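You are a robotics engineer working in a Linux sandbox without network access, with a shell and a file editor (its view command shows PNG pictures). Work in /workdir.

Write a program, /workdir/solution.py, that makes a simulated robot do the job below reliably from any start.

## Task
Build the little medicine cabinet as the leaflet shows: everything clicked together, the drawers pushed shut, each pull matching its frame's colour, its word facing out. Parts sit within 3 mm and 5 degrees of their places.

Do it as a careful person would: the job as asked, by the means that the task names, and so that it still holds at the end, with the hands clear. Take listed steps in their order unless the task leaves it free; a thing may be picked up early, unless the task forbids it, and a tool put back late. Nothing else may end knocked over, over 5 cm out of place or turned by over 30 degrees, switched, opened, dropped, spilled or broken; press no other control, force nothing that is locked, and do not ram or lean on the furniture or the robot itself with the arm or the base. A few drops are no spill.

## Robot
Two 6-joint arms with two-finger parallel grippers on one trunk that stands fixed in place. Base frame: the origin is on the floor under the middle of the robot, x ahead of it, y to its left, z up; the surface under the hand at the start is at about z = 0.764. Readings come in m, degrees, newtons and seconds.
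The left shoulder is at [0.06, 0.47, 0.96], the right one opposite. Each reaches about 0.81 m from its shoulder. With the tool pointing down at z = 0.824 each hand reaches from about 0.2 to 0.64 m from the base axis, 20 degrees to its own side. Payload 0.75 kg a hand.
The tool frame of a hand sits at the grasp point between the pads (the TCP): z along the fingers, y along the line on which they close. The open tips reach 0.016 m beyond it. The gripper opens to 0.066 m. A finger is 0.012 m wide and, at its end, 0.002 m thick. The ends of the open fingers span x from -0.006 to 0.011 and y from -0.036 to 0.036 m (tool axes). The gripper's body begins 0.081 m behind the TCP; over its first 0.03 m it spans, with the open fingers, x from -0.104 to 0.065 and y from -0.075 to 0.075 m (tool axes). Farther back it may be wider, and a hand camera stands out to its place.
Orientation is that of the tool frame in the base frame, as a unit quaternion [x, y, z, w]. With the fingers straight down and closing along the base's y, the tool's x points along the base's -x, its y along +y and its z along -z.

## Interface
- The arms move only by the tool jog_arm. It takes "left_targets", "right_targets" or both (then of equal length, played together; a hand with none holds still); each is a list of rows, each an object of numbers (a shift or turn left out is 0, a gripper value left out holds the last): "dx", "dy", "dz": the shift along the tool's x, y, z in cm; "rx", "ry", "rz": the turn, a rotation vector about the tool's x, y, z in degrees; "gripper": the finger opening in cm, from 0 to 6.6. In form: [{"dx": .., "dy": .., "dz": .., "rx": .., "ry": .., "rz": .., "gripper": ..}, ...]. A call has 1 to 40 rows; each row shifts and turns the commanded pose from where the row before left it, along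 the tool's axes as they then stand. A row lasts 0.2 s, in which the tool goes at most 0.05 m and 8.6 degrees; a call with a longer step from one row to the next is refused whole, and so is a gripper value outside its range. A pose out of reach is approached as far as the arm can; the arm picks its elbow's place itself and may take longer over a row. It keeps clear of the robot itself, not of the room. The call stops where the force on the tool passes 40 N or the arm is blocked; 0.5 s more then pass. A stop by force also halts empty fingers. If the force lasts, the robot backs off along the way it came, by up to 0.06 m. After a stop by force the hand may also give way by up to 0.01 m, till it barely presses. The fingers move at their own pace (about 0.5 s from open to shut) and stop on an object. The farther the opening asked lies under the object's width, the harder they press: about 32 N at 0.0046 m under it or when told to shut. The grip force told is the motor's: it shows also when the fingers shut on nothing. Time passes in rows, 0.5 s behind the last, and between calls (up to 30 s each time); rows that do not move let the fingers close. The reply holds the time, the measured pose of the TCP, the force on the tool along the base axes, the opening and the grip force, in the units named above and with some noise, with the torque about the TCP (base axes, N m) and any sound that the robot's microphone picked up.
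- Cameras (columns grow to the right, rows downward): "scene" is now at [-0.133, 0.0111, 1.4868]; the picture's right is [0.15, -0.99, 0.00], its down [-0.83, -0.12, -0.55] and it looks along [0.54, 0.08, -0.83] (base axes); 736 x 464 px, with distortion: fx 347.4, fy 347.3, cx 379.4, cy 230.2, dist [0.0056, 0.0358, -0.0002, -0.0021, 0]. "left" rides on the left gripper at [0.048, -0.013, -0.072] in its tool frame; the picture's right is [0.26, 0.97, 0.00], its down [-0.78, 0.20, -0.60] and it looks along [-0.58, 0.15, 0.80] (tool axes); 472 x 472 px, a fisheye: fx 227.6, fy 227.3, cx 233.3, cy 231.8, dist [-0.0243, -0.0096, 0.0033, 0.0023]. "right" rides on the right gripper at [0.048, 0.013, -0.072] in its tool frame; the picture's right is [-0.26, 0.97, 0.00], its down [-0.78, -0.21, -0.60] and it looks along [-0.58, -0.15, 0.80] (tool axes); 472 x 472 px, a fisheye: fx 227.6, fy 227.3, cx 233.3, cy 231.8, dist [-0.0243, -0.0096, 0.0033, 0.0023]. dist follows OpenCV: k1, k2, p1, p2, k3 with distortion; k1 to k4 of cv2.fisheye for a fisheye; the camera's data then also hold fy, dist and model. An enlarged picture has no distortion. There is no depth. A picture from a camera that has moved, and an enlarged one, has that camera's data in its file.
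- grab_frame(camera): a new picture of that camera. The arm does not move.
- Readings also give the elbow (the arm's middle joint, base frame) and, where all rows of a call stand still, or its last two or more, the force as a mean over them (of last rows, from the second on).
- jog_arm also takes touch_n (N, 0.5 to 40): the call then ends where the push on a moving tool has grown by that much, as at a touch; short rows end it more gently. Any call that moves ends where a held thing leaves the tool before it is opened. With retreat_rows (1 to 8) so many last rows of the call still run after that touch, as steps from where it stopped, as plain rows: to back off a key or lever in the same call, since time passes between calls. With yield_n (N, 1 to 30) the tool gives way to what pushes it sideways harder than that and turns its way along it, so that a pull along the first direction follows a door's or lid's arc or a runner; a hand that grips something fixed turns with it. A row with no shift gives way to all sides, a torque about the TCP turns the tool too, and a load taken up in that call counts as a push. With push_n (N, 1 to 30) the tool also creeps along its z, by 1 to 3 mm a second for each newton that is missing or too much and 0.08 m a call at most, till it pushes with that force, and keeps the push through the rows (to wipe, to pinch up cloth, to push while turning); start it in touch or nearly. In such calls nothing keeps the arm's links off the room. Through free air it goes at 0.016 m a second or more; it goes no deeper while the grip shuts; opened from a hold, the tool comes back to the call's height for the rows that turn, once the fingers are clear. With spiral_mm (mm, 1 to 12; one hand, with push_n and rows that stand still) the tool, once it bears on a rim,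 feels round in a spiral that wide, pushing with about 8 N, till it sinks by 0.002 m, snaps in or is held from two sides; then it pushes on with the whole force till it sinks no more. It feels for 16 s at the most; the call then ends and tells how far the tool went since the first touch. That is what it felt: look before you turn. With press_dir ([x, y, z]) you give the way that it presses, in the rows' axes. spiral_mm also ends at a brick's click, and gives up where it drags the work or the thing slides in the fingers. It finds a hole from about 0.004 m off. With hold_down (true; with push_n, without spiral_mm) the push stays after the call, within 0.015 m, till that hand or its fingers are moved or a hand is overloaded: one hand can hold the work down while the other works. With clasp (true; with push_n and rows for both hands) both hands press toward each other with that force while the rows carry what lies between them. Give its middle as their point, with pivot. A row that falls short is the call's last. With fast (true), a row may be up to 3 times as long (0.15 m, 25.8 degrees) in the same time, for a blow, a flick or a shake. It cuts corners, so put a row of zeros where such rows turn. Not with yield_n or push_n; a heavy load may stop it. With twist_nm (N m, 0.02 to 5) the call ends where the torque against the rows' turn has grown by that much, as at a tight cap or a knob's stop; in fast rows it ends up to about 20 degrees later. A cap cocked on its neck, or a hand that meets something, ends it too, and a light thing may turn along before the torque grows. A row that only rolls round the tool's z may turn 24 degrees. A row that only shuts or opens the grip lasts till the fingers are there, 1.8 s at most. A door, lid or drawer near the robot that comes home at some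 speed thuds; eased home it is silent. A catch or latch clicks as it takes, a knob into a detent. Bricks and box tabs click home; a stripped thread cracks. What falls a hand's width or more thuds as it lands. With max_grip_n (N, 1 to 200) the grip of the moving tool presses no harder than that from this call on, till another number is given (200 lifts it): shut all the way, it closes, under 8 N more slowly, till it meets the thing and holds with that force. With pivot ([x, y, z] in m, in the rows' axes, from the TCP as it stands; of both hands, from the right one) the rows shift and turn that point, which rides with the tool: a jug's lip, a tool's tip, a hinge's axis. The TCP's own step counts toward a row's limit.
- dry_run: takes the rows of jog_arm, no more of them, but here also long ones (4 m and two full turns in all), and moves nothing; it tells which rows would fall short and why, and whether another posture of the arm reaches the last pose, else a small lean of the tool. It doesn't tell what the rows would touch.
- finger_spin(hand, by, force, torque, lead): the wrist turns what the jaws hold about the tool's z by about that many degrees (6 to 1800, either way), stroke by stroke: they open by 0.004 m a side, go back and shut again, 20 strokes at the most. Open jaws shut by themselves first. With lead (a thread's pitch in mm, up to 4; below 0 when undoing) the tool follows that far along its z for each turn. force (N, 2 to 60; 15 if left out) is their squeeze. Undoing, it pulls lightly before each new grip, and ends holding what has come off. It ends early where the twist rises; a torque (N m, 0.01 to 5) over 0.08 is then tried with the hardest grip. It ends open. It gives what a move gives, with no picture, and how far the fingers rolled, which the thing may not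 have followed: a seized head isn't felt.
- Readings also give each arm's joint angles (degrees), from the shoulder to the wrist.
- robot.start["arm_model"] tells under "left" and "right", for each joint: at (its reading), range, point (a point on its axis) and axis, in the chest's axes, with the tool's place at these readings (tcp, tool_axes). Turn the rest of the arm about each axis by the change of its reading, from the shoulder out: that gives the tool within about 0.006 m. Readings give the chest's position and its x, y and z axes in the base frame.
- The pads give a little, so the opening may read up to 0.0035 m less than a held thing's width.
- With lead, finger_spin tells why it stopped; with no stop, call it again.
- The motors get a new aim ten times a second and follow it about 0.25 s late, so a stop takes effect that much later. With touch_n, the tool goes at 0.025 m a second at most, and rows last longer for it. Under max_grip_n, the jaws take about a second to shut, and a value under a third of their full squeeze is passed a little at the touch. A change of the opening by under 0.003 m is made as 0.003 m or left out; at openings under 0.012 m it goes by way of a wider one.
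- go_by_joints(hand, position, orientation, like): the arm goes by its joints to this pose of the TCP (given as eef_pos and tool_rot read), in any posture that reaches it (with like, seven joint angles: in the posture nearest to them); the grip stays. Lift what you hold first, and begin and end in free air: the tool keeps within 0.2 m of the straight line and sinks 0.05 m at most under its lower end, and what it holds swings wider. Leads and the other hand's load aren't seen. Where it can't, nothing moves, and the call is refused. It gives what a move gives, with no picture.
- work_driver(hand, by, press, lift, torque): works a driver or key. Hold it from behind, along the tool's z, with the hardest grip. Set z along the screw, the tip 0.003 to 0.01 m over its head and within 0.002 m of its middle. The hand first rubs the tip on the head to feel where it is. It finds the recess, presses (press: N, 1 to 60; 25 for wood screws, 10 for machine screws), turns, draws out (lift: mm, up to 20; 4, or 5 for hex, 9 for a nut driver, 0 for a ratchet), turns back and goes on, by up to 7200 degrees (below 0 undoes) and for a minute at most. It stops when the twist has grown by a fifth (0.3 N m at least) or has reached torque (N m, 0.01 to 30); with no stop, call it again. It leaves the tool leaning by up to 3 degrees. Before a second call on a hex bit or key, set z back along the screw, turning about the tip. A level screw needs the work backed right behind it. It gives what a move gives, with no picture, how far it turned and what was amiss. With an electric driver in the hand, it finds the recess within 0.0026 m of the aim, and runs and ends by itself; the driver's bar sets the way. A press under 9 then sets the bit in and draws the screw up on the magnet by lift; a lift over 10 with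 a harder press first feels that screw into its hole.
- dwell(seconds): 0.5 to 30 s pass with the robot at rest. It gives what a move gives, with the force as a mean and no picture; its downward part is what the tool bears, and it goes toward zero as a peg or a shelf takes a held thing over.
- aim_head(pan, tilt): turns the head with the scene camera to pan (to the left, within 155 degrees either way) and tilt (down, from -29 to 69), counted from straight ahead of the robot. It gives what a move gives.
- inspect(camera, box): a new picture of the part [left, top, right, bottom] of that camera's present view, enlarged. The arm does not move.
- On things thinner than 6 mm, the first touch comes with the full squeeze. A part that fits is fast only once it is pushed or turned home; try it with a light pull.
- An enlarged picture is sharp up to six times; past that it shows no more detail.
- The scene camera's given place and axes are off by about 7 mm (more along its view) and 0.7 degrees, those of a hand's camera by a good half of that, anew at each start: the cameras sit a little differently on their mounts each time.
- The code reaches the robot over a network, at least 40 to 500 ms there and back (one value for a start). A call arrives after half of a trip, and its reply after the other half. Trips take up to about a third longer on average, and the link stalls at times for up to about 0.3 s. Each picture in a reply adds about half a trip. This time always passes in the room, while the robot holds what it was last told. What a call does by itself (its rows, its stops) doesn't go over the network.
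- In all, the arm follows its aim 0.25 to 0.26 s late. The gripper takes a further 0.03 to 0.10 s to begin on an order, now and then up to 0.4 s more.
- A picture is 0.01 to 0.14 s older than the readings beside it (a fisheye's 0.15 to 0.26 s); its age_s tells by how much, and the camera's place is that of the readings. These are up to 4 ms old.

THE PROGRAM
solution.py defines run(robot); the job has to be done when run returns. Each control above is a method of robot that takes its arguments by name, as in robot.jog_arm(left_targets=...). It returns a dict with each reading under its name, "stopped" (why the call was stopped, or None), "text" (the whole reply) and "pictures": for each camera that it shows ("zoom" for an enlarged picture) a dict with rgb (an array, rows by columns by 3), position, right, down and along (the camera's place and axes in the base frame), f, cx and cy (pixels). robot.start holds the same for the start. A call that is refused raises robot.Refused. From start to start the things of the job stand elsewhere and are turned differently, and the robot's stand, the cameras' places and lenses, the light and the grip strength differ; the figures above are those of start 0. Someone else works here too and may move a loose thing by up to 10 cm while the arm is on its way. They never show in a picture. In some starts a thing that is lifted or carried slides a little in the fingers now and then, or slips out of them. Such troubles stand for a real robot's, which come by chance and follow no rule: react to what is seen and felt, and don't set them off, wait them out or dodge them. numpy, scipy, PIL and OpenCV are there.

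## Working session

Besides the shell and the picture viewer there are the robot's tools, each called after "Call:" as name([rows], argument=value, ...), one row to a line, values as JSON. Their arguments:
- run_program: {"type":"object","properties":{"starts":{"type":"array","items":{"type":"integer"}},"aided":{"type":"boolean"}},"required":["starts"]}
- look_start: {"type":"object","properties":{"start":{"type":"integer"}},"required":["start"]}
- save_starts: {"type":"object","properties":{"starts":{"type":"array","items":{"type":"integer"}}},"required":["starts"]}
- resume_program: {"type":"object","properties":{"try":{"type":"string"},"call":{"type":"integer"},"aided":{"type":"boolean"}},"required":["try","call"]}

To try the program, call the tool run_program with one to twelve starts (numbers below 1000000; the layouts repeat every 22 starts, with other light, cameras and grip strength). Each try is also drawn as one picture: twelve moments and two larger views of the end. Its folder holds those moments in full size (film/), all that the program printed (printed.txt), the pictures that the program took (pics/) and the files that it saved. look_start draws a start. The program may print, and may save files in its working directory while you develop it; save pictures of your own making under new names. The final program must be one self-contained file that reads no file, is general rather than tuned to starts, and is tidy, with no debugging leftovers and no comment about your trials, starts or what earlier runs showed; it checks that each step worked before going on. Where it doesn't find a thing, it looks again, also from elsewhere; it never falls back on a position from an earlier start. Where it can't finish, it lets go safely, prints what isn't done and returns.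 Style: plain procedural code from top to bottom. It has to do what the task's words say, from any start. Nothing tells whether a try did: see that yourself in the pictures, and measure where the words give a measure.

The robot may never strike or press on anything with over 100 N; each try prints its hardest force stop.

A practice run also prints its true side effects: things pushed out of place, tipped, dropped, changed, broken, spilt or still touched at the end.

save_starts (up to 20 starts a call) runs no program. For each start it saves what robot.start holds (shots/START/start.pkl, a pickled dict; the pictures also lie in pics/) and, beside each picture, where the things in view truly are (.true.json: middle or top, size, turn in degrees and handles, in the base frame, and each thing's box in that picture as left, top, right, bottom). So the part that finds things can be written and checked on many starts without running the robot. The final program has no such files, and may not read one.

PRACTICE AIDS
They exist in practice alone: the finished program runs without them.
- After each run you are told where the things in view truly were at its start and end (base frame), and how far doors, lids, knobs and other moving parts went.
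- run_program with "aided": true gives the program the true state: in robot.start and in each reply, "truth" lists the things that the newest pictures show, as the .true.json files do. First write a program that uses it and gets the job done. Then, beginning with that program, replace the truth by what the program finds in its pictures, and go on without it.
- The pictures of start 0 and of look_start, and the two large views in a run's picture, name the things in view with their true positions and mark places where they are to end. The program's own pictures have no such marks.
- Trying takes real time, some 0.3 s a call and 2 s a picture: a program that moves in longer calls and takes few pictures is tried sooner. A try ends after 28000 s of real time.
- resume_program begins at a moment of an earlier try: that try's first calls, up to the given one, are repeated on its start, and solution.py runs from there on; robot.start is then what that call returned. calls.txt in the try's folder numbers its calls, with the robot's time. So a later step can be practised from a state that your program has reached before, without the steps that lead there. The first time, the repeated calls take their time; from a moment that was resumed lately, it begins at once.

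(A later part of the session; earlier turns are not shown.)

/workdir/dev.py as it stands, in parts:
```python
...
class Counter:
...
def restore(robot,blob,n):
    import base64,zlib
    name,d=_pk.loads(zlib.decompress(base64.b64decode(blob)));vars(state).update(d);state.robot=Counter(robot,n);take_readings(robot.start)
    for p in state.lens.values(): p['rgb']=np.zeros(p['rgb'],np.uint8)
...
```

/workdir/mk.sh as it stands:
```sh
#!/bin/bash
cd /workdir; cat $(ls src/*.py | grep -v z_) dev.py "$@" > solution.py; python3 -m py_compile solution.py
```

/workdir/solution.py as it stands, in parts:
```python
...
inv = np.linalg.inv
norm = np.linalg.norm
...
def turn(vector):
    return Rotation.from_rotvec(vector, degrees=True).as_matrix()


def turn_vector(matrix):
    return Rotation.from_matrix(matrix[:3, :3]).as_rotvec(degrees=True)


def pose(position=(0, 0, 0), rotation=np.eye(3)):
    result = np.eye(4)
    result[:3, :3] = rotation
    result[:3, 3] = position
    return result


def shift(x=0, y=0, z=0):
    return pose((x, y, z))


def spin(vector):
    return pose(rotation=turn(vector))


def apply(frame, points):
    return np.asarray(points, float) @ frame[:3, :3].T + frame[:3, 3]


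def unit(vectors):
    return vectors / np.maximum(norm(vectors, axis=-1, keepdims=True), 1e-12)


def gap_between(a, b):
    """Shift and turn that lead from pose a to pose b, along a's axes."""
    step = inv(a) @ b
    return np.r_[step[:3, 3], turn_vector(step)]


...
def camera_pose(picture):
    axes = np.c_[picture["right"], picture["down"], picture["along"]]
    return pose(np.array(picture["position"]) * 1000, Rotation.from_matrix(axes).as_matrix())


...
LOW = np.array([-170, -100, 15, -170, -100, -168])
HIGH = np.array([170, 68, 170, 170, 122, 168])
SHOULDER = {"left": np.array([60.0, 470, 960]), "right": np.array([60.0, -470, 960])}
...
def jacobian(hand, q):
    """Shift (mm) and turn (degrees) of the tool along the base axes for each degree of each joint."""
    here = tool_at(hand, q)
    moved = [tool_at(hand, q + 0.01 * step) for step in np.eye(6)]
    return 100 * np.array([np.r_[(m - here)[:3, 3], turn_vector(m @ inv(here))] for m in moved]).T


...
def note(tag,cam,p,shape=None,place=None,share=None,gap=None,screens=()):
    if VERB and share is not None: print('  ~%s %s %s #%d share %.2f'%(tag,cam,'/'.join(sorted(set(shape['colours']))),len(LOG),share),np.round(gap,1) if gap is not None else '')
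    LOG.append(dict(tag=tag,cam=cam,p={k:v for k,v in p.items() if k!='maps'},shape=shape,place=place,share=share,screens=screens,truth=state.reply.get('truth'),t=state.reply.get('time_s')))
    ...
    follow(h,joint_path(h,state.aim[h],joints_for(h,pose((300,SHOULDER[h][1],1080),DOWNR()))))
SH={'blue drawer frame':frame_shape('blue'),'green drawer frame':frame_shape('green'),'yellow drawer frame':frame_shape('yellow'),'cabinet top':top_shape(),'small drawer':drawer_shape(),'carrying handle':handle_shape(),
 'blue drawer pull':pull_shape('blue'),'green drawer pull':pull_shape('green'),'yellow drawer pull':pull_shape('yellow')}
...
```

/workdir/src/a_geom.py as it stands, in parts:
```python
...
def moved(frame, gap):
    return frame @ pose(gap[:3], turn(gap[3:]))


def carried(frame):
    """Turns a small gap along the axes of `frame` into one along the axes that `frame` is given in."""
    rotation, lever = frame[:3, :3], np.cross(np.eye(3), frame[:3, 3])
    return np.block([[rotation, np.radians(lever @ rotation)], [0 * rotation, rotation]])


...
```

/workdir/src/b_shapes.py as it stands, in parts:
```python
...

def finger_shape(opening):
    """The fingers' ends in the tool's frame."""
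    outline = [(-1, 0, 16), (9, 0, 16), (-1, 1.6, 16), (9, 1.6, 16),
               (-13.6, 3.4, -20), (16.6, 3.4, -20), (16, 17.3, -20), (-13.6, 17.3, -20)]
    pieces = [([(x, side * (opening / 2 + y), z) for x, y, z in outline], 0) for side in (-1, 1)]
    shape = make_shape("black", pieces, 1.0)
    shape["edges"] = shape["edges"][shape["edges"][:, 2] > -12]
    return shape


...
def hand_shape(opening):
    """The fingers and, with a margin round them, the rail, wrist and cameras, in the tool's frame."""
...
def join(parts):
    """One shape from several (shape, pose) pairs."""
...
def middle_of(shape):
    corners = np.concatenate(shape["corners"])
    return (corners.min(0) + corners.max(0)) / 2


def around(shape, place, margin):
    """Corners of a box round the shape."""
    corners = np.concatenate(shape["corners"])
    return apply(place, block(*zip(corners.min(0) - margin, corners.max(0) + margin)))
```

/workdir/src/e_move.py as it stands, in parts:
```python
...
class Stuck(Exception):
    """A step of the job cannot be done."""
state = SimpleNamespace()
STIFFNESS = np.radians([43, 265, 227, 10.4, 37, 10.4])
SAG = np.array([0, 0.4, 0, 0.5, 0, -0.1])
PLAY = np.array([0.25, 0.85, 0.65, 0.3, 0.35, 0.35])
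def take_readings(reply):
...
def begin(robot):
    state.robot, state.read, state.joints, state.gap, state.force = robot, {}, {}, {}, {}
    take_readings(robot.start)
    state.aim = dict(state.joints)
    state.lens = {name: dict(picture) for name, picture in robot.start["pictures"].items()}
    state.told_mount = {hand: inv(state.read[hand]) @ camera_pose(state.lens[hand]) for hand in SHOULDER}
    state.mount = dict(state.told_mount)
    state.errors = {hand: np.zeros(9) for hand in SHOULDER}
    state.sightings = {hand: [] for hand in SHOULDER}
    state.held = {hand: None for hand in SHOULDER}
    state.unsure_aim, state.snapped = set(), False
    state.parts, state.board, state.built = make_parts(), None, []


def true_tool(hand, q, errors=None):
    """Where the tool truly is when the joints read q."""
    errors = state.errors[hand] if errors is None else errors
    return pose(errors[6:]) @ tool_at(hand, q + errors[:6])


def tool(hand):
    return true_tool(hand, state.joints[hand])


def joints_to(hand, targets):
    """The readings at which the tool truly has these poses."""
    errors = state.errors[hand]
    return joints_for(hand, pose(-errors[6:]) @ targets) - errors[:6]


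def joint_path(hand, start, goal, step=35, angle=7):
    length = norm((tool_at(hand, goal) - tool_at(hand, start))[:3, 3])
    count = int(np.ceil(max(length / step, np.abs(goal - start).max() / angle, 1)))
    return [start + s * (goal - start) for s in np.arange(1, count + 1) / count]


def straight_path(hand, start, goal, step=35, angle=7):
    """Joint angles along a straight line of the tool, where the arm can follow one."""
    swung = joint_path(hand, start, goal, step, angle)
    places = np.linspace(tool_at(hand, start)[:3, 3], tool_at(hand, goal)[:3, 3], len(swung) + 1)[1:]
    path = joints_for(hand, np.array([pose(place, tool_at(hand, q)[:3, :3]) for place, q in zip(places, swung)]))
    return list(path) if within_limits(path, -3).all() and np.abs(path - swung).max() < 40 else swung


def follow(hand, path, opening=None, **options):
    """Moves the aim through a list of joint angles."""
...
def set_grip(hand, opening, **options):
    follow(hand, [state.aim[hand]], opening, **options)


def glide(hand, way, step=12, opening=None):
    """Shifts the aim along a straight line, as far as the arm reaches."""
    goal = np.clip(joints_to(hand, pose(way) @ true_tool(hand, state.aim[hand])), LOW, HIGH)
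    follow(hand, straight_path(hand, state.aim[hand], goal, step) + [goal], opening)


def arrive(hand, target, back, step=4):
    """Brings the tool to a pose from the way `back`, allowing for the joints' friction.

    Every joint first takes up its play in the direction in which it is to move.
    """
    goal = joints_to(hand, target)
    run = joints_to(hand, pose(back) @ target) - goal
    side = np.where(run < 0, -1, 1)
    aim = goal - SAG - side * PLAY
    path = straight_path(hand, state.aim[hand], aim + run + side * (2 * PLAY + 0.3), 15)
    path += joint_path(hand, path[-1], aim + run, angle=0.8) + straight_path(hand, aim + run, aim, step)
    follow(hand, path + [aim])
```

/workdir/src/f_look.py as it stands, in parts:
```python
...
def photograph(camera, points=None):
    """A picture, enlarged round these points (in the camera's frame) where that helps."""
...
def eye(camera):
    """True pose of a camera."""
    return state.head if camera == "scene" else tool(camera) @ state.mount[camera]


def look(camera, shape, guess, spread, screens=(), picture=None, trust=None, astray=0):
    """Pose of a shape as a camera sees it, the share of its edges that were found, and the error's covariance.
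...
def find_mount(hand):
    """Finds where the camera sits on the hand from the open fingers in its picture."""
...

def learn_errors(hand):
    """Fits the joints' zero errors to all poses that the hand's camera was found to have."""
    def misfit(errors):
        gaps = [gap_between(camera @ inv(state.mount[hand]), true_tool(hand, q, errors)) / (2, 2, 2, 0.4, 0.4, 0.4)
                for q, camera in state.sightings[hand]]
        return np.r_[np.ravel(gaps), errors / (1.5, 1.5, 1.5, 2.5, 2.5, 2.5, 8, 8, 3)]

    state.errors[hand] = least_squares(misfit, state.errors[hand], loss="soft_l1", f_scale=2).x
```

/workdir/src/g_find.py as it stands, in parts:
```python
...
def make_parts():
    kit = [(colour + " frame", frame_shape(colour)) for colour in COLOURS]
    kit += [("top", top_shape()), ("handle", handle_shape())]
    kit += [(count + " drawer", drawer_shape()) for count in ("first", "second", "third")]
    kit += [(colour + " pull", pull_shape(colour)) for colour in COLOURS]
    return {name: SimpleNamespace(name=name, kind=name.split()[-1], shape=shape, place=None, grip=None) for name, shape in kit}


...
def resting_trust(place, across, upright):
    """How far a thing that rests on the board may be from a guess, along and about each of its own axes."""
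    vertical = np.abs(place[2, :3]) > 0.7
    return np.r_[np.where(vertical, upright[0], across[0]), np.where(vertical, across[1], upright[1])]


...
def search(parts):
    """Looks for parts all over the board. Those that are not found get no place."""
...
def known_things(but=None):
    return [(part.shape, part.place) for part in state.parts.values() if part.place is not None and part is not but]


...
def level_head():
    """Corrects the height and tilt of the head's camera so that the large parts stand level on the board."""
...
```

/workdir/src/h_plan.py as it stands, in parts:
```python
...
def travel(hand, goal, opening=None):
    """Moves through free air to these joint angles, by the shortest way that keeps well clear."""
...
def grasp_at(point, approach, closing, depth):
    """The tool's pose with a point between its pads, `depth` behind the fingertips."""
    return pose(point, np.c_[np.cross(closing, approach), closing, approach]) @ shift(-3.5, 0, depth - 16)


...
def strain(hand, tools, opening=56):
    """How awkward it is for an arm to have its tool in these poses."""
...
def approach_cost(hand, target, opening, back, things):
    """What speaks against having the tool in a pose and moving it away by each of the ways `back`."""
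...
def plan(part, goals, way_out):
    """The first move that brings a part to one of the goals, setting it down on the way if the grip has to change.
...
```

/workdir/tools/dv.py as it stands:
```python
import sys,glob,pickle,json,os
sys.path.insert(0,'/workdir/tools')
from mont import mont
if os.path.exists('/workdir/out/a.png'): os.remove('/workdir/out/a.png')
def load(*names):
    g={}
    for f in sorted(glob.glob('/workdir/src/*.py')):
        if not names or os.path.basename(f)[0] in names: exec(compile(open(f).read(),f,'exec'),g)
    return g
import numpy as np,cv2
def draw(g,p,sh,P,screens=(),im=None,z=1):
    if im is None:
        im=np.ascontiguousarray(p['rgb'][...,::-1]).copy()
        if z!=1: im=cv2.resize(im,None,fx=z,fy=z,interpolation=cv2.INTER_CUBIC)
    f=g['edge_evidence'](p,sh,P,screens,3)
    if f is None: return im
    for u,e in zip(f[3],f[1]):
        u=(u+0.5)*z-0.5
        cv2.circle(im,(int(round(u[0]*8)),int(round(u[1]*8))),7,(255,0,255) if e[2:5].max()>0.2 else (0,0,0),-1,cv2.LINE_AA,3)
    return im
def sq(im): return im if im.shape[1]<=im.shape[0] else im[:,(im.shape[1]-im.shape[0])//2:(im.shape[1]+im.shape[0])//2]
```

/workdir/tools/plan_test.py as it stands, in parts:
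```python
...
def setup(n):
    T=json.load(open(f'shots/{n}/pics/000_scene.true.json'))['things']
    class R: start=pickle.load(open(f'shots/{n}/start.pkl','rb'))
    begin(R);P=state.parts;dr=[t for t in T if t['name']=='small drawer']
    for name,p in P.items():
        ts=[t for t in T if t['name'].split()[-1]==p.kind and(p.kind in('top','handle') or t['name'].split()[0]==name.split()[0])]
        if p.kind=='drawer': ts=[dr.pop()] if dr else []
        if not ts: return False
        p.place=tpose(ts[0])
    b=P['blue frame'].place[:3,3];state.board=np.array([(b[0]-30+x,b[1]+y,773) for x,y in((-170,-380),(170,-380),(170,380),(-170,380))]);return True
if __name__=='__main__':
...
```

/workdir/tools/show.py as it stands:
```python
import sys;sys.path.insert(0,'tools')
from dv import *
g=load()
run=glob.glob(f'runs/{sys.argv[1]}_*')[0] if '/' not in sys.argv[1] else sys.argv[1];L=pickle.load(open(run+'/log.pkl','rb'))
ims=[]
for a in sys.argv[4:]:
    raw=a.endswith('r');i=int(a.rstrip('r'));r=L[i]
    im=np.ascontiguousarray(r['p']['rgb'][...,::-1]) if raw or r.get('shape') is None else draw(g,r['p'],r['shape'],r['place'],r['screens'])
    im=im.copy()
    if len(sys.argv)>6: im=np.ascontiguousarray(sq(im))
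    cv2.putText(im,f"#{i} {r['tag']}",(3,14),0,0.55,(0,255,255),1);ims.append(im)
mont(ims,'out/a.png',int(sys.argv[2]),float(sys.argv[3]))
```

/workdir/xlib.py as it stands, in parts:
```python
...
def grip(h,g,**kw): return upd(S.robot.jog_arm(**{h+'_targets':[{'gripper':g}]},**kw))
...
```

```bash
cd /workdir; cat e8.py | head -90; grep -n "stopped\|heard" -r runs/01[01]_start3/printed.txt | head -8 | cut -c1-250
```

```text
def aimcam(h,P,d,dist,flip=0):
    "tool poses whose camera looks at P along d"
    best=None;m=state.mount[h]
    for roll in range(0,360,15):
        z=unit(np.array(d,float));x=unit(np.cross(z,(0.01,0.02,1)));C=pose(P-z*dist,np.c_[x,np.cross(z,x),z])@spin([0,0,roll]);T=C@inv(m)
        q=joints_to(h,T)
        if q is None or abs(q[4])<15: continue
        c=np.abs(q-state.aim[h]).sum()*0.2-0.0*norm(T[:3,3]-P)+100*(T[:3,2]@(0,1,0) if h=='left' else 0)
        if T[2,3]<860: continue
        if best is None or c<best[0]: best=c,q
    return None if best is None else best[1]
def present(name,G,gap,size):
    h='right';sh=SH[name];W=tpose(TR[name])
    if (W@G)[0,0]>0: G=G@spin([0,0,180])
    ggo(h,shift(z=70)@W@G,gap,still=1);W,_=look(h,sh,W,(8,4),trust=(20,3))
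    garrive(h,W@G,Z*35,n=2);set_grip(h,0);dshow(h,'gripped');qg=state.aim[h].copy()
    glide(h,Z*90,20);glide(h,Z*0);qu=state.aim[h].copy()
    Hd,_=look(h,sh,tool(h)@inv(G),(3,4));G=inv(Hd)@tool(h)
    q=joints_to(h,pose((330,-60,1000),turn([80,0,0])@DOWNR()));follow(h,joint_path(h,qu,q)+[q]*2)
    c=apply(tool(h)@inv(G),middle_of(sh));ql=state.aim['left'].copy()
    for d in((0,-1,0),(0.2,-1,-0.9),(0.9,-1,0),(-0.6,-1,0.2)):
        q=aimcam('left',c,d,max(150,size*1.6))
        if q is None: print('no view',d);continue
        follow('left',joint_path('left',state.aim['left'],q)+[q]*2)
        p=photograph('left',apply(inv(eye('left')),c+np.array(block(*[(-size/2,size/2)]*3))*0.8))
        note(name,'left',p,sh,inv(eye('left',p))@tool(h)@inv(G))
    follow('left',joint_path('left',state.aim['left'],ql))
    follow(h,joint_path(h,state.aim[h],qu));follow(h,straight_path(h,qu,qg,10)+[qg]);set_grip(h,gap);follow(h,straight_path(h,qg,qu))
def main(robot):
    global TR
    begin(robot);dpark('left');dpark('right')
    take_readings(robot.aim_head(pan=14,tilt=50));state.lens['scene']=photograph('scene');TR={t['name']:t for t in state.reply['truth']}
    parts=[(SH[t['name']],tpose(t)) for t in state.reply['truth'] if t['name'] in SH and 'pull' not in t['name']]
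    dcal('left',parts,[pose((330,230,940),DOWNR(0,-10)),pose((400,100,930),DOWNR(70,0)),pose((250,100,920),DOWNR(0,25))]);dpark('left')
    dcal('right',parts,[pose((330,-110,900),DOWNR(0,-10,15)),pose((420,-120,900),DOWNR(70,0,0)@turn([0,0,0])),pose((280,-80,900),DOWNR(0,25,15))])
    present('yellow drawer pull',pose((-6,0,10.5),np.c_[Z,Y,-X])@shift(-3.5,0,-15.5),56,50)
    present('carrying handle',pose((0,0,26),DOWNR(90))@shift(-3.5,0,-16),36,90)
    # hand shape
    h='right';C=inv(camera_pose(state.lens['scene']))
    for roll in(0,90,180):
        q=joints_to(h,pose((330,0,950),turn([80,0,0])@DOWNR(roll-90)));follow(h,joint_path(h,state.aim[h],q)+[q]*2,66 if roll else 10)
        p=photograph('scene',apply(C@tool(h),block((-110,110),(-80,80),(-260,20))));note('hand','scene',p,finger_shape(state.gap[h]),C@tool(h))
runs/011_start3/printed.txt:39:push 5 t=72.7 [448.6 223.2 849.7] dq [-0.04 -0.32 -0.06  0.42 -0.39 -0.22] F [0.4 2.4 6.7] gap 0.0 heard: snap
```

```bash
cd /workdir; python3 - <<'E'
s=open('src/e_move.py').read()
s=s.replace('''    state.unsure_aim, state.snapped = set(), False
    state.parts, state.board, state.built = make_parts(), None, []
''','''    state.habit = {hand: np.zeros((3, 6)) for hand in SHOULDER}
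    state.unsure_aim, state.snapped = set(), False
    state.parts, state.board, state.built = make_parts(), None, {}
''')
a=s.index('def arrive')
s=s[:a]+'''def arrive(hand, target, back, step=4):
    """Brings the tool to a pose from the way `back`, allowing for the joints' friction.

    Every joint first takes up its play in the direction in which it is to move. What the
    joints then still miss is made up for when the hand comes to the same place again.
    """
    goal = joints_to(hand, target)
    run = joints_to(hand, pose(back) @ target) - goal
    last_goal, last_side, bias = state.habit[hand]
    again = np.abs(goal - last_goal).max() < 6
    side = np.where(again & (np.abs(run) < 0.3), last_side, np.where(run < 0, -1, 1))
    bias = bias * (again & (side == last_side))
    aim = goal - SAG - side * PLAY - bias
    path = straight_path(hand, state.aim[hand], aim + run + side * (2 * PLAY + 0.3), 15)
    path += joint_path(hand, path[-1], aim + run, angle=0.8) + straight_path(hand, aim + run, aim, step)
    follow(hand, path + [aim])
    state.habit[hand] = goal, side, np.clip(bias + 0.8 * (state.joints[hand] - goal), -1.2, 1.2)
    miss = gap_between(target, tool(hand))
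    note("arrive", np.r_[(tool(hand) - target)[:3, 3], miss[3:]], "dq", state.joints[hand] - goal, np.int8(side))
    return miss


def go_on(hand, way, step=2):
    """Continues the last move, so that the joints keep their play on the same side."""
    aim = state.aim[hand] + joints_to(hand, pose(way) @ tool(hand)) - state.joints[hand]
    follow(hand, straight_path(hand, state.aim[hand], aim, step) + [aim])


def press(hand, direction, most):
    """Pushes harder and harder along a direction, up to `most` newtons, till a snap is heard."""
    start, aim = tool(hand), state.aim[hand]
    for force in np.arange(3, most + 1, 3):
        if state.snapped:
            break
        sunk = (tool(hand) - start)[:3, 3] @ direction
        q = joints_to(hand, pose(sunk * direction) @ start)
        torque = np.degrees(jacobian(hand, q)[:3].T @ direction) * force / 1000
        wanted = q - SAG + torque / STIFFNESS + np.clip(torque / STIFFNESS, -PLAY, PLAY)
        follow(hand, joint_path(hand, state.aim[hand], wanted, 3) + [wanted] * 2)
        note("press", force, (tool(hand) - start)[:3, 3], state.force[hand])
    follow(hand, joint_path(hand, state.aim[hand], aim, 6))
    return state.snapped
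'''
open('src/e_move.py','w').write(s)

s=open('src/f_look.py').read()
a=s.index('def learn_errors')
s=s[:a]+'''def hand_and_load(hand):
    load = state.held[hand]
    fingers = [(finger_shape(round(state.gap[hand])), tool(hand))]
    return fingers + ([] if load is None else [(load.shape, tool(hand) @ inv(load.grip))])


def take_bearings(hand):
    """Finds the pose of a hand's camera from the known things in its picture, and learns the arm's errors from it."""
    to_camera = inv(eye(hand))
    things = [(shape, place) for shape, place in known_things(state.held[hand])
              for centre in [apply(to_camera @ place, middle_of(shape))] if unit(centre)[2] > 0.55 and centre[2] < 380]
    if not things:
        return False
    scenery, new = join(things), len(state.sightings[hand]) < 3
    place, share, covariance = look(hand, scenery, UPRIGHT, (8, 3) if new else (4, 1.5), hand_and_load(hand),
                                    photograph(hand), (20, 6), astray=25 * new)
    if share < 0.6:
        return False
    middle = pose(middle_of(scenery))
    weight = np.linalg.cholesky(inv(4 * covariance + np.diag(np.repeat((1.2, 0.3), 3) ** 2))).T
    state.sightings[hand].append((state.joints[hand], to_camera @ place @ middle, middle, weight))
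    learn_errors(hand)
    return True


def learn_errors(hand):
    """Fits the joints' zero errors to all that the hand's camera has seen, most closely to what it saw last."""
    sightings = state.sightings[hand][-12:]

    def misfit(errors):
        gaps = [weight @ gap_between(true_tool(hand, q, errors) @ state.mount[hand] @ seen, place)
                for q, seen, place, weight in sightings]
        gaps[-1] *= 2.5
        return np.r_[np.ravel(gaps), errors / (1.5, 1.5, 1.5, 2.5, 2.5, 2.5, 8, 8, 3)]

    before = tool(hand)
    state.errors[hand] = least_squares(misfit, state.errors[hand], loss="soft_l1", f_scale=3).x
    note("errors", hand, state.errors[hand], "shift", gap_between(before, tool(hand)))
'''
open('src/f_look.py','w').write(s)
s=open('src/b_shapes.py').read()
s=s.replace("def finger_shape","@cache\ndef finger_shape");open('src/b_shapes.py','w').write(s)
E
cat > src/i_hand.py <<'E'


# ---------------------------------------------------------------- getting ready

def park(hand):
    if np.abs(state.aim[hand] - PARKED).max() > 0.1:
        travel(hand, PARKED)


def survey():
    """Finds all parts with the head's camera, the arms out of its way."""
    parts = list(state.parts.values())
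    search([part for part in parts if part.kind in ("frame", "drawer", "top")])
    level_head()
    search([part for part in parts if part.kind in ("handle", "pull")])
    for part in parts:
        note("found", part.name, None if part.place is None else part.place[:3, 3], None if part.place is None else turn_vector(part.place))


def get_to_know(hand):
    """Looks at the board from several sides to learn where the hand and its camera truly are."""
    places = sorted((place[:3, 3] for _, place in known_things()), key=lambda point: norm(point - SHOULDER[hand]))
    mounted = False
    for index, roll, lean in ((1, 0, -10), (3, 50, 10), (5, -40, 0), (2, 20, 25), (4, -20, -20), (0, 0, 10)):
        way = (places[index % len(places)] - SHOULDER[hand]) * (1, 1, 0)
        point = SHOULDER[hand] * (1, 1, 0) + unit(way) * np.clip(norm(way) - 30, 330, 500) + (BOARD + 170) * Z
        view = pose(point, turn(np.degrees(np.arctan2(way[1], way[0])) * Z) @ turn((180 - lean) * Y)) @ spin(roll * Z)
        travel(hand, joints_to(hand, view), 66)
        follow(hand, [state.aim[hand]] * 2)
        mounted = mounted or find_mount(hand)
        take_bearings(hand)
        if mounted and len(state.sightings[hand]) >= 3:
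            return
    raise Stuck(f"the {hand} hand's camera does not find the parts")


def prepare():
    for hand in SHOULDER:
        follow(hand, joint_path(hand, state.aim[hand], PARKED))
    take_readings(state.robot.aim_head(pan=14, tilt=50))
    state.lens["scene"] = photograph("scene")
    state.head, state.head_doubt = camera_pose(state.lens["scene"]), (8, 1)
    survey()
    for hand in SHOULDER:
        get_to_know(hand)
        park(hand)


# ---------------------------------------------------------------- taking and setting down

def hover(hand, target, way, opening=None):
    """Brings the hand near a pose and makes sure of where it is."""
    park("right" if hand == "left" else "left")
    travel(hand, np.clip(joints_to(hand, pose(way) @ target), LOW, HIGH), opening)
    follow(hand, [state.aim[hand]] * 2)
    take_bearings(hand)


def look_at_load(hand, spread=(3, 3), picture=None):
    """Measures how the held part sits in the fingers."""
    part = state.held[hand]
    if state.gap[hand] < part.width - 3.5 or state.gap[hand] < 0.8 or state.gap[hand] > part.width + 3:
        raise Stuck(f"the {part.name} is not in the fingers")
    free = np.abs(part.grip[:3, :3])
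    trust = np.r_[free @ (6, 1.5, 6), free @ (2, 8, 2)]
    place, share, covariance = look(hand, part.shape, tool(hand) @ inv(part.grip), spread, hand_and_load(hand)[:1], picture, trust)
    if share < 0.5:
        raise Stuck(f"the {part.name} is not seen in the fingers")
    part.grip = inv(place) @ tool(hand)
    return covariance


def pick(hand, part, grasp):
    back = -(part.place @ grasp.pose)[:3, 2]
    hover(hand, part.place @ grasp.pose, 45 * unit(back + Z), grasp.opening)
    trust = resting_trust(part.place, (20, 20), (2, 1))
    place, share, _ = look(hand, part.shape, part.place, (4, 3), known_things(part) + hand_and_load(hand), None, trust)
    if share < 0.6:
        raise Stuck(f"the {part.name} is not where it was")
    part.place = place
    for _ in range(3):
        miss = arrive(hand, place @ grasp.pose, 12 * back)
        if norm(miss[:3]) < 1.5:
            break
    set_grip(hand, 0)
    note("gap", state.gap[hand])
    part.grip, part.width = inv(place) @ tool(hand), grasp.width
    part.grip[:3, 3] -= part.grip[:3, 1] * (part.grip[:3, 1] @ (part.grip - grasp.pose)[:3, 3])
    state.held[hand] = part
    glide(hand, 45 * Z)
    look_at_load(hand)
    note("grip", gap_between(grasp.pose, part.grip))


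def let_go(hand, opening):
    """Opens the fingers and takes them away."""
    part = state.held[hand]
    part.place = tool(hand) @ inv(part.grip)
    set_grip(hand, opening)
    state.held[hand] = None
    glide(hand, -32 * tool(hand)[:3, 2] + 8 * Z, 6)


def set_down(hand, place, opening):
    part = state.held[hand]
    hover(hand, place @ part.grip, 40 * Z)
    look_at_load(hand)
    arrive(hand, shift(z=1) @ place @ part.grip, 15 * Z)
    go_on(hand, (place[2, 3] - (tool(hand) @ inv(part.grip))[2, 3] - 2) * Z)
    let_go(hand, opening)
    trust = resting_trust(place, (20, 20), (2, 1))
    part.place, share, _ = look(hand, part.shape, place, (4, 4), known_things(part) + hand_and_load(hand), None, trust)
    if share < 0.6:
        raise Stuck(f"the {part.name} is not where it was set down")


def fetch(part, goals, way_out):
    """Takes a part in a grip with which it can be brought to one of the goals."""
    for _ in range(5):
        hand, grasp, place, is_goal, _ = plan(part, goals, way_out)
        pick(hand, part, grasp)
        if is_goal:
            return hand, grasp, place
        set_down(hand, place, grasp.opening)
        note("save", "set down")
    raise Stuck(f"the {part.name} cannot be taken the right way")
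E
cat > src/j_fit.py <<'E'


# ---------------------------------------------------------------- fitting parts together

# How far from its seat a part first meets the cabinet, and how far it may then be off to the side.
ENTRY = {"frame": (5, 1.2), "top": (5, 1.2), "handle": (9.7, 0.9), "pull": (8.6, 0.6), "drawer": (110, 1.2)}


def cabinet():
    return state.parts["blue frame"]


def about_point(covariance, shape, place):
    """The covariance of a shape's pose, for the origin of the frame in which the shape has that place."""
    lever = carried(place @ pose(middle_of(shape)))
    return lever @ covariance @ lever.T


def sight(hand, goal, base, base_place, others):
    """Corrects the pose that the held part is to get, from how the cameras see it beside its base.

    base_place and the places of the other things count from that goal.
    """
    part = state.held[hand]
    information, pull = np.diag(np.repeat((3, 1.0), 3) ** -2.0), np.zeros(6)
    for camera in (hand, "scene"):
        held = tool(hand) @ inv(part.grip)
        points = np.r_[around(part.shape, held, 10), around(part.shape, goal, 16)]
        picture = photograph(camera, apply(inv(eye(camera)), points))
        screens = [(shape, goal @ place) for shape, place in others] + [(hand_shape(round(state.gap[hand])), tool(hand))] * (camera == "scene")
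        if camera == hand:
            part_doubt = look_at_load(hand, (2, 2), picture)
            held = seen = tool(hand) @ inv(part.grip)
            screens += hand_and_load(hand)[:1]
        else:
            seen, share, part_doubt = look(camera, part.shape, held, (3, 1), screens + [(base, goal @ base_place)], picture, (6, 1.5))
            if share < 0.6:
                continue
        found, share, base_doubt = look(camera, base, seen @ inv(held) @ goal @ base_place, (3, 1), screens + [(part.shape, seen)], picture, (6, 1.5))
        if share < 0.6:
            continue
        ray = goal[:3, :3].T @ (goal - eye(camera))[:3, 3]
        doubt = about_point(part_doubt, part.shape, UPRIGHT) + about_point(base_doubt, base, base_place)
        doubt += np.diag(np.repeat((0.25, 0.25), 3) ** 2) + np.outer(np.r_[ray, 0, 0, 0], np.r_[ray, 0, 0, 0]) * 0.002 ** 2
        gap = gap_between(goal, held @ inv(seen) @ found @ inv(base_place))
        note("sight", camera, gap, np.sqrt(np.diag(doubt)))
        information += inv(doubt)
        pull += inv(doubt) @ gap
    if not pull.any():
        raise Stuck(f"the place for the {part.name} is not seen")
    return moved(goal, np.linalg.solve(information, pull))


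def feed(hand, seat, out, base, base_seat, others):
    """Brings the held part to its seat in the cabinet till it has caught there. Returns the seat's pose for this hand."""
    part = state.held[hand]
    entry, tolerance = ENTRY[part.kind]
    goal = cabinet().place @ seat
    base_place, others = inv(seat) @ base_seat, [(shape, inv(seat) @ place) for shape, place in others]
    axis = goal[:3, :3].T @ out
    nose = pose(-entry * axis)
    hover(hand, goal @ part.grip, (entry + 22) * out)
    goal = sight(hand, goal, base, base_place, others)
    for _ in range(10):
        lift = 1.5 * Z * (part.kind == "drawer")
        arrive(hand, pose((entry + 1.5) * out + lift) @ goal @ part.grip, 12 * out)
        goal = sight(hand, goal, base, base_place, others)
        miss = gap_between(pose(entry * out + lift) @ goal @ nose, tool(hand) @ inv(part.grip) @ nose)
        note("miss", miss)
        note("truth", part.kind, "blue drawer frame")
        height = miss[:3] @ axis
        if norm(miss[:3] - height * axis) > tolerance or norm(miss[3:]) > 1.5:
            continue
        go_on(hand, -(height + 6) * out)
        miss = gap_between(pose(entry * out + lift) @ goal @ nose, tool(hand) @ inv(part.grip) @ nose)
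        note("went on", miss, state.force[hand])
        if miss[:3] @ axis < -2:
            return goal
    raise Stuck(f"the {part.name} does not go into its place")


def fingertip_pose(point, direction, leans):
    """The hand and tool pose that best bring the shut fingertips to a point, for pushing along a direction."""
    options = []
    for lean in leans:
        for yaw in range(0, 360, 15):
            approach = turn(yaw * Z) @ turn(-lean * Y) @ -Z
            for roll in (0, 90, 180, 270):
                target = grasp_at(point, approach, turn(roll * approach) @ turn(yaw * Z) @ Y, 0)
                options += [(strain(hand, target) + 3 * (1 - approach @ direction), hand, target) for hand in SHOULDER]
    best = np.inf, None, None
    for cost, hand, target in sorted(options, key=lambda option: option[0]):
        if cost >= best[0]:
            break
        cost += approach_cost(hand, pose(-10 * direction) @ target, 0, [-25 * direction], known_things())
        if cost < best[0]:
            best = cost, hand, target
    if best[1] is None:
        raise Stuck("no hand reaches the place to press")
    note("fingertip", best[1], best[0], np.int32(joints_to(best[1], best[2])))
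    return best[1:]


def press_from_above(part):
    """Presses on the middle of a frame's floor, or of the top, till it snaps in."""
    point = apply(part.place, (0, 0, -46.5 if part.kind == "frame" else 2.5))
    hand, target = fingertip_pose(point, -Z, (0, 10, 20))
    hover(hand, target, 75 * Z, 0)
    arrive(hand, shift(z=3) @ target, 20 * Z)
    go_on(hand, (target[2, 3] - tool(hand)[2, 3] - 3) * Z)
    press(hand, -Z, 30)
    glide(hand, 75 * Z)


def push_shut(part, seat):
    """Pushes a drawer in by its front."""
    inward = cabinet().place[:3, 0]
    point = apply(cabinet().place @ seat, (-4.5, 0, 28))
    hand, target = fingertip_pose(point, inward, (45, 50, 55))
    out = -(part.place - cabinet().place @ seat)[:3, 3] @ inward
    hover(hand, target, -(out + 25) * inward + 20 * Z, 0)
    arrive(hand, pose(-(out + 6) * inward) @ target, -15 * inward)
    note("truth", "small drawer", "blue drawer frame")
    go_on(hand, (out + 3) * inward, 4)
    note("pushed", (tool(hand) - target)[:3, 3], state.force[hand])
    note("truth", "small drawer", "blue drawer frame")
    go_on(hand, 5 * inward)
    note("pushed", (tool(hand) - target)[:3, 3], state.force[hand])
    press(hand, inward, 6)
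    note("truth", "small drawer", "blue drawer frame")
    glide(hand, -25 * inward + 15 * Z)


def look_again(part, guess, screens, spread=(4, 2)):
    place, share, _ = look("scene", part.shape, guess, spread, screens, None, resting_trust(guess, (20, 20), (1, 0.5)))
    if share < 0.6:
        raise Stuck(f"the {part.name} is not where it should be")
    return place


def add(part, seat, base_name=None):
    """Fits a part to the cabinet."""
    seats = [seat] + [seat @ spin(180 * Z)] * (part.kind in ("top", "handle"))
    out = -cabinet().place[:3, 0] if part.kind == "drawer" else Z
    short = 52 * out if part.kind == "drawer" else 0 * Z
    goals = [pose(short) @ cabinet().place @ seat for seat in seats]
    hand, grasp, goal = fetch(part, goals, 65 * out if part.kind == "drawer" else 35 * out)
    seat = seats[int(np.argmin([norm(goal - other) for other in goals]))]
    if base_name is None:
        goal = feed(hand, seat, out, cabinet().shape, UPRIGHT, [])
    else:
        goal = feed(hand, seat, out, *state.built[base_name], [piece for name, piece in state.built.items() if name != base_name])
    state.snapped = False
    if part.kind in ("handle", "pull"):
        press(hand, -Z, 24)
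    if part.kind == "drawer":
        go_on(hand, -((tool(hand) @ inv(part.grip) - pose(short) @ goal)[:3, 3] @ out) * out, 4)
        note("carried in", gap_between(pose(short) @ goal, tool(hand) @ inv(part.grip)), state.force[hand])
    let_go(hand, grasp.opening)
    note("truth", part.kind, "blue drawer frame")
    if part.kind in ("frame", "top"):
        part.place = shift(z=2) @ cabinet().place @ seat
        press_from_above(part)
    if part.kind == "drawer":
        part.place = pose(short) @ cabinet().place @ seat
        push_shut(part, seat)
    part.place = cabinet().place @ seat
    note("truth", part.kind, "blue drawer frame")
    if not state.snapped and part.kind != "drawer":
        raise Stuck(f"the {part.name} did not click in")
    park(hand)
    state.built[part.name] = part.shape, seat
    del state.parts[part.name]
    cabinet().shape = join(state.built.values())
    cabinet().place = look_again(cabinet(), cabinet().place, known_things(cabinet()))
E
cat > e9.py <<'E'
def steps():
    P=state.parts
    if not state.built: state.built['blue frame']=P['blue frame'].shape,UPRIGHT
    for name,z in (('green frame',50),('yellow frame',100),('top',100),('handle',102.5)):
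        if name in P: add(P[name],shift(z=z));note('save',name)
    for k,c in enumerate(COLOURS):
        dr=[n for n in state.built if 'drawer' in n]
        if len(dr)<=k:
            p=min((p for p in P.values() if p.kind=='drawer'),key=lambda p:p.place[1,3]);add(p,shift(-58,0,-46.5+50*k));note('save',p.name);dr.append(p.name)
        if c+' pull' in P: add(P[c+' pull'],shift(-72,0,-43+50*k),dr[k]);note('save',c+' pull')
    state.summary='done'
def main(robot):
    if BLOB: restore(robot,*BLOB)
    else:
        begin(Counter(robot));prepare();note('save','prepared')
    steps()
E
cat > blob.py <<'E'
BLOB=None
E
cat > tools/res.py <<'E'
"python3 tools/res.py RUN call -> writes blob.py for resume; no args: none"
import sys,glob,pickle,zlib,base64
if len(sys.argv)<2: open('blob.py','w').write('BLOB=None\n')
else:
    run=glob.glob(f'runs/{sys.argv[1]}_*')[0] if '_' not in sys.argv[1] else 'runs/'+sys.argv[1];S=pickle.load(open(run+'/saves.pkl','rb'));n=int(sys.argv[2])
    open('blob.py','w').write('BLOB=(%r,%d)\n'%(base64.b64encode(zlib.compress(S[n])).decode(),n));print(run,n)
E
./mk.sh blob.py e9.py; wc -l solution.py
```

```text
1472 solution.py
```

Call:
run_program(starts=[3], aided=true)

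```text
start 3: the program ran to its end; ended at 108 s after 61 calls; force stops 0; side effects: pd green is still touched; picture: runs/014_start3/film.png
truly, at the start (base frame, m): blue drawer frame middle [0.445, 0.22, 0.801], turned -90.0 degrees; small drawer middle [0.34, 0.515, 0.794], turned -90.0 degrees; small drawer middle [0.34, 0.37, 0.794], turned -90.0 degrees; small drawer middle [0.34, 0.07, 0.794], turned -90.0 degrees; green drawer frame middle [0.505, 0.37, 0.8], turned -90.0 degrees; yellow drawer frame middle [0.505, 0.515, 0.8], turned -90.0 degrees; cabinet top middle [0.505, 0.07, 0.783], turned -90.0 degrees; carrying handle middle [0.54, -0.07, 0.794], turned -90.0 degrees; blue drawer pull middle [0.419, -0.043, 0.781], turned -48.0 degrees; green drawer pull middle [0.487, -0.108, 0.781], turned -54.0 degrees; yellow drawer pull middle [0.283, -0.094, 0.781], turned 108.0 degrees; medicine cabinet kit board middle [0.415, 0.22, 0.768], turned -90.0 degrees; medicine cabinet leaflet middle [0.703, 0.21, 0.897], turned -92.0 degrees
truly, at the end (base frame, m): blue drawer frame middle [0.448, 0.216, 0.802], turned -86.0 degrees; small drawer middle [0.34, 0.515, 0.794], turned -90.0 degrees; small drawer middle [0.34, 0.37, 0.794], turned -90.0 degrees; small drawer middle [0.34, 0.07, 0.794], turned -90.0 degrees; green drawer frame middle [0.463, 0.22, 0.858], turned -87.0 degrees; yellow drawer frame middle [0.505, 0.515, 0.8], turned -90.0 degrees; cabinet top middle [0.505, 0.07, 0.783], turned -90.0 degrees; carrying handle middle [0.54, -0.07, 0.794], turned -90.0 degrees; blue drawer pull middle [0.419, -0.043, 0.781], turned -48.0 degrees; green drawer pull middle [0.487, -0.108, 0.781], turned -54.0 degrees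; yellow drawer pull middle [0.283, -0.094, 0.781], turned 108.0 degrees; medicine cabinet kit board middle [0.415, 0.22, 0.768], turned -90.0 degrees; medicine cabinet leaflet middle [0.703, 0.21, 0.897], turned -92.0 degrees; yellow t-shirt middle [0.377, -0.427, 0.775], its own corners (two of the hem, then the upper outer ends) [[0.486, -0.4, 0.777], [0.485, -0.475, 0.772], [0.406, -0.494, 0.773], [0.406, -0.364, 0.775]], the middle of its top edge [0.488, -0.423, 0.773], 29% lying open; right tool box catch middle [0.638, -0.427, 0.896], turned to 0.0 degrees (shut 0.0, open 100.0)
truly, parts that move: right tool box catch turns from 0 (shut) to 100 (open) degrees: 0 at the start, 0 to 0 on the way, 0 at the end
         ~~~~^^^^^^^
  File "solution.py", line 1472, in main
    steps()
    ~~~~~^^
  File "solution.py", line 1461, in steps
    if name in P: add(P[name],shift(z=z));note('save',name)
                  ~~~^^^^^^^^^^^^^^^^^^^^
  File "solution.py", line 1380, in add
    goal = feed(hand, seat, out, cabinet().shape, UPRIGHT, [])
  File "solution.py", line 1297, in feed
    goal = sight(hand, goal, base, base_place, others)
  File "solution.py", line 1262, in sight
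    part_doubt = look_at_load(hand, (2, 2), picture)
  File "solution.py", line 1172, in look_at_load
    raise Stuck(f"the {part.name} is not seen in the fingers")
<run_path>.Stuck: the green frame is not seen in the fingers

                                                                                                                                                                                                                                                                                                                                                                                                                                                                                                                                                                                                                                                                                                                                                                                                                                                                                                                                                                                                                                                                                                                                                                                                                                                                                                                                                                                                                                                                                                                                                            
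goal, base, base_place, others)
  File "solution.py", line 1262, in sight
    part_doubt = look_at_load(hand, (2, 2), picture)
  File "solution.py", line 1172, in look_at_load
    raise Stuck(f"the {part.name} is not seen in the fingers")
<run_path>.Stuck: the green frame is not seen in the fingers
```

```bash
cd /workdir; grep -v "^ *$" runs/014_start3/printed.txt | grep -v "~scene.*white\|faces" | sed -n '14,100p' | cut -c1-190
```

```text
  ~scene red #33 0.86 [ 0.4 -0.5 -0.6 -0.2  0.1 -0. ]
  ~scene red #34 0.86 [-0.4  0.5 -0.6  0.2 -0.1 -0. ]
  ~scene red #35 0.45 [ 0.  -0.  -2.   0.1  0.1  0. ]
  ~scene red #36 0.16 [ -0.   -2.6   0.8 -10.8   0.1  -0. ]
  ~scene blue #37 0.38 [-0.5  2.9 -0.2  0.3  0.  -8. ]
  ~scene blue #38 0.69 [-0.2 -1.2  0.4 -8.1 -0.1 -0.3]
  ~scene blue #39 0.13 [  5.9   0.1   4.1   0.1 -18.3   0.2]
  ~scene blue #40 0.14 [ -1.    0.    2.7  -0.  -21.7   0.1]
  ~scene green #41 0.40 [ 6.3  3.  -0.1  0.2  0.  -4. ]
  ~scene green #42 0.82 [ -0.2  -2.    2.  -14.1  -0.3  -0.2]
  ~scene green #43 0.21 [ -8.    0.   -0.7   0.1 -13.7   0.2]
  ~scene green #44 0.27 [  5.6  -0.1  -9.3  -0.  -24.7   0. ]
  ~scene yellow #45 0.44 [ 5.5  1.6 -0.2  0.1 -0.2 -0.9]
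  ~scene yellow #46 0.93 [-0.6 -1.   0.8 -1.9  0.3  0.2]
  ~scene yellow #47 0.23 [  3.5  -0.  -10.4  -0.1 -21.3  -0. ]
  ~scene yellow #48 0.16 [ 3.4 -0.1  7.5 -0.1  4.8 -0.1]
  . found blue frame [467.58 228.94 814.  ] [-0.92 -0.98 -0.54]
  . found green frame [515.55 372.75 827.54] [0.06 0.08 0.08]
  . found yellow frame [515.59 518.07 827.34] [0.1  0.08 0.18]
  . found top [514.34  72.7  779.48] [0.13 0.01 0.13]
  . found handle [550.61 -67.04 772.39] [-0.18  0.12 -0.01]
  . found first drawer [306.88  72.6  774.03] [ 0.08 -0.07  0.04]
  . found second drawer [306.77 517.36 773.64] [ 0.24 -0.11  0.01]
  . found third drawer [307.2  372.62 773.21] [ 0.37 -0.17  0.06]
  . found blue pull [437.72 -32.6  780.81] [ 33.05 -85.53  32.55]
  . found green pull [506.47 -98.35 780.77] [ 28.38 -86.98  27.93]
  . found yellow pull [283.96 -94.93 780.48] [-117.84  -18.98 -117.31]
  . travel left 10 0.0
  ~left black #49 0.98 [ 0.8  0.7 -2.5  0.1  0.  -0.1]
  ~left blue/green/red/white/yellow #50 0.65 [-35.1 -22.5  17.2  -0.7   1.9   1.4]
  . errors left [-0.15  0.19 -0.56  1.62 -1.17  0.61  3.93 -0.77 -0.1 ] shift [-10.71   5.33  -2.51  -1.61  -1.54   1.11]
  . travel left 11 0.0
  ~left blue/green/white/yellow #51 0.66 [-4.8  8.9  0.5  0.6  0.4  0.1]
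  . errors left [-0.91  0.15 -0.36  1.29 -1.68  0.02  4.21  5.51 -0.38] shift [-0.14 -0.7   0.66 -0.   -0.55  0.  ]
  . travel left 18 0.0
  ~left blue/green/red/white/yellow #52 0.69 [-11.2 -17.4   7.5  -1.2   0.5  -0.2]
  . errors left [-0.93  0.17  0.03  1.89 -1.41 -0.32  8.    1.6   1.  ] shift [-3.84  0.71  0.79 -0.88  0.14 -0.15]
  . travel left 18 0.0
  . travel right 26 0.0
  ~right black #53 0.95 [ 0.7  2.2  5.1  0.1 -0.  -0.2]
  ~right blue/green/red/white/yellow #54 0.65 [-87.9  19.1  38.7   2.8   4.4   2.7]
  . errors right [ 0.63  0.34 -0.51 -4.57 -0.44  3.61  1.77 10.26  0.15] shift [-12.22  -4.89  -2.03   4.62  -0.78   3.53]
  . travel right 10 0.0
  ~right blue/green/red/white/yellow #55 0.64 [ 4.8  4.1 -0.6  0.3 -0.3  0.4]
  . errors right [ 0.71 -0.23  0.48 -4.44 -0.57  4.02  4.09 11.74  0.26] shift [ 0.94 -1.73  0.23  0.14  0.29  0.38]
  . travel right 18 0.0
  ~right blue/green/red/white/yellow #56 0.69 [-4.5 -5.   2.1 -0.4  0.3 -0.2]
  . errors right [ 0.95 -0.32  0.55 -4.37 -0.85  4.05  5.22 10.08 -0.32] shift [-0.34  0.11  0.16  0.15 -0.28 -0.19]
  . travel right 25 0.0
== prepared call 39 t=80
  . plan green frame 1 0.02 4 [('left', [519, 318, 821], [-17, 34, 86, -1, 60, -18]), ('left', [469, 175, 858], [-35, 34, 78, -2, 67, -35])]
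  . travel left 16 0.0
  ~left blue/green/yellow #57 0.47 [-6.2 -2.4  4.8 -0.2  0.3 -0.2]
  ~left green #58 0.85 [ 0.1  2.3 -1.6 -1.2 -0.1  0.2]
  . arrive [-1.04 -1.84 -1.16  0.45  0.12 -0.09] dq [-0.05  0.04  0.2  -0.55 -0.26  0.15] [-1 -1 -1  1  1 -1]
  . arrive [-1.1  -0.31  0.04  0.21  0.35  0.13] dq [ 0.05 -0.    0.   -0.36  0.28  0.37] [-1 -1 -1  1  1 -1]
  . gap 3.1
  ~left green #59 0.74 [-0.4  0.1  0.8 -0.1 -0.5 -0.4]
  . grip [ 0.58 -0.07  1.46  0.2   0.9  -0.13]
  . travel left 14 0.0
  ~left blue/red/white/yellow #60 0.69 [11.7 -1.6 -9.   0.3 -0.7  0.2]
  . errors left [-0.42  0.32 -0.58  1.41 -0.92  0.47  5.35  3.64  0.81] shift [ 0.01  3.63 -1.69  0.35  0.28  0.13]
  ~left green #61 0.78 [-0.2  0.  -0.3 -0.5  0.1 -0. ]
  ~left blue #62 0.31 [-1.3 -2.2  0.6 -0.2 -0.   0.2]
  ~scene green #63 0.92 [-0.4 -2.7 -2.1  0.4  0.   0.2]
  ~scene blue #64 0.70 [ 4.9  4.4 -5.3  0.3  1.2  0.3]
  . sight scene [ 5.89  4.08 -5.34  0.31  1.18  0.3 ] [1.99 0.8  2.4  0.42 0.47 0.34]
  . arrive [ 1.95 -4.54 12.82  1.14 -1.13  0.15] dq [-0.18 -1.17 -0.5  -0.29  0.09  0.04] [ 1 -1 -1  1  1 -1]
  ~left green #65 0.51 [-2.1  1.6  3.3  2.2 -2.9  1.4]
  ~left blue #66 0.76 [-3.5 -3.5  0.5 -0.5 -0.   0.9]
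  . sight left [-3.51 -3.04  0.46 -0.54 -0.05  0.93] [1.79 1.78 5.95 1.18 1.58 0.78]
  ~scene green #67 0.90 [ 0.6 -7.   2.   5.9  0.3 -0.7]
  ~scene blue #68 0.69 [ 3.1 -3.  -4.9 -5.1 -1.   1.1]
  . sight scene [ 2.2   1.44 -5.12 -5.11 -0.98  1.12] [2.07 0.75 2.57 0.45 0.48 0.35]
  . miss [ 3.47 -2.88 14.78  4.97 -3.38 -0.09]
     true blue drawer frame [0.446, 0.219, 0.803] -89.0 2
     true green drawer frame [0.461, 0.223, 0.859] -89.0 7
     true yellow drawer frame [0.505, 0.515, 0.8] -90.0 0
  . arrive [ 1.69 -2.91 11.61  0.7  -0.72  0.31] dq [-0.09 -0.91 -0.72 -0.17  0.63  0.08] [ 1 -1 -1  1  1 -1]
  ~left green #69 0.65 [ 2.1 -1.5  7.2  2.4  1.3 -0.6]
  ~left blue #70 0.48 [-3.7 -3.6  0.6 -1.  -0.   0.9]
  ~scene green #71 0.94 [-1.  -5.9 -4.4  4.  -0.4 -0.4]
  ~scene blue #72 0.69 [ 6.8  0.5 -4.1  0.5  2.1  1.6]
  . sight scene [ 8.64  0.06 -4.1   0.51  2.06  1.56] [2.07 0.8  2.45 0.42 0.52 0.35]
  . miss [-1.91 -4.27 19.49  1.45 -0.88 -2.18]
     true blue drawer frame [0.446, 0.217, 0.801] -88.0 0
     true green drawer frame [0.459, 0.22, 0.857] -90.0 1
```

```bash
cd /workdir; head -36 runs/014_start3/printed.txt | cut -c1-100 | grep -v "0\.[0-4][0-9] \["; python3 tools/show.py 014 3 0.9 0 1 2r 50 57 62
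```

```text
  ~scene blue #0 0.81 [ 13.6   5.7 -14.2  -1.   -1.8  -0.5]
  ~scene blue #2 0.50 [-0.7 11.3 13.3 -1.9 -0.9  0.7]
  ~scene blue #3 0.66 [-14.3  -6.  -14.9   1.    2.1  -0.6]
  ~scene green #4 0.93 [-0.3 -2.2 -0.3 -0.1 -0.7  0.1]
  ~scene green #5 0.67 [  5.4 -12.6 -14.1  -4.2   1.5  -1.5]
  ~scene green #6 0.65 [ 0.5  1.8 -3.1  3.  -2.7 -1.7]
  ~scene green #7 0.83 [ 0.4  2.3 -0.2  0.1  0.7  0.1]
  ~scene yellow #8 0.95 [ 3.3  1.2 -0.8 -0.  -0.7  0.2]
  ~scene yellow #9 0.74 [ 3.1 -2.1 -0.5 -2.8  2.5 -1.7]
  ~scene yellow #10 0.85 [-4.1 -1.8 -1.6 -0.   0.8  0.1]
  ~scene yellow #11 0.81 [-2.3  1.2  0.4  2.8 -2.6 -1.8]
  ~scene white #12 0.91 [-1.3 -0.7 -0.8 -0.  -0.9  0. ]
  ~scene white #16 0.56 [ 34.2   0.9 -42.8  -0.2  -2.2   0. ]
  ~scene white #18 0.85 [-0.4 -0.8 -2.2  0.1 -0.9  0. ]
  ~scene white #24 0.86 [ 0.2 -0.1 -2.3  0.2 -1.   0.1]
  ~scene white #26 0.53 [ 0.2 -6.1 10.   4.2 -2.6 -1.7]
  ~scene white #30 0.93 [-10.9  -1.2   2.6   0.   -0.8   0.1]
  ~scene white #31 0.63 [ -0.8 -19.5 -23.7   1.9  -0.1   0.3]
  ~scene red #32 0.58 [-0.1 -1.2 -0.7 -3.  -0.1 -0.8]
  ~scene red #33 0.86 [ 0.4 -0.5 -0.6 -0.2  0.1 -0. ]
  ~scene red #34 0.86 [-0.4  0.5 -0.6  0.2 -0.1 -0. ]
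```

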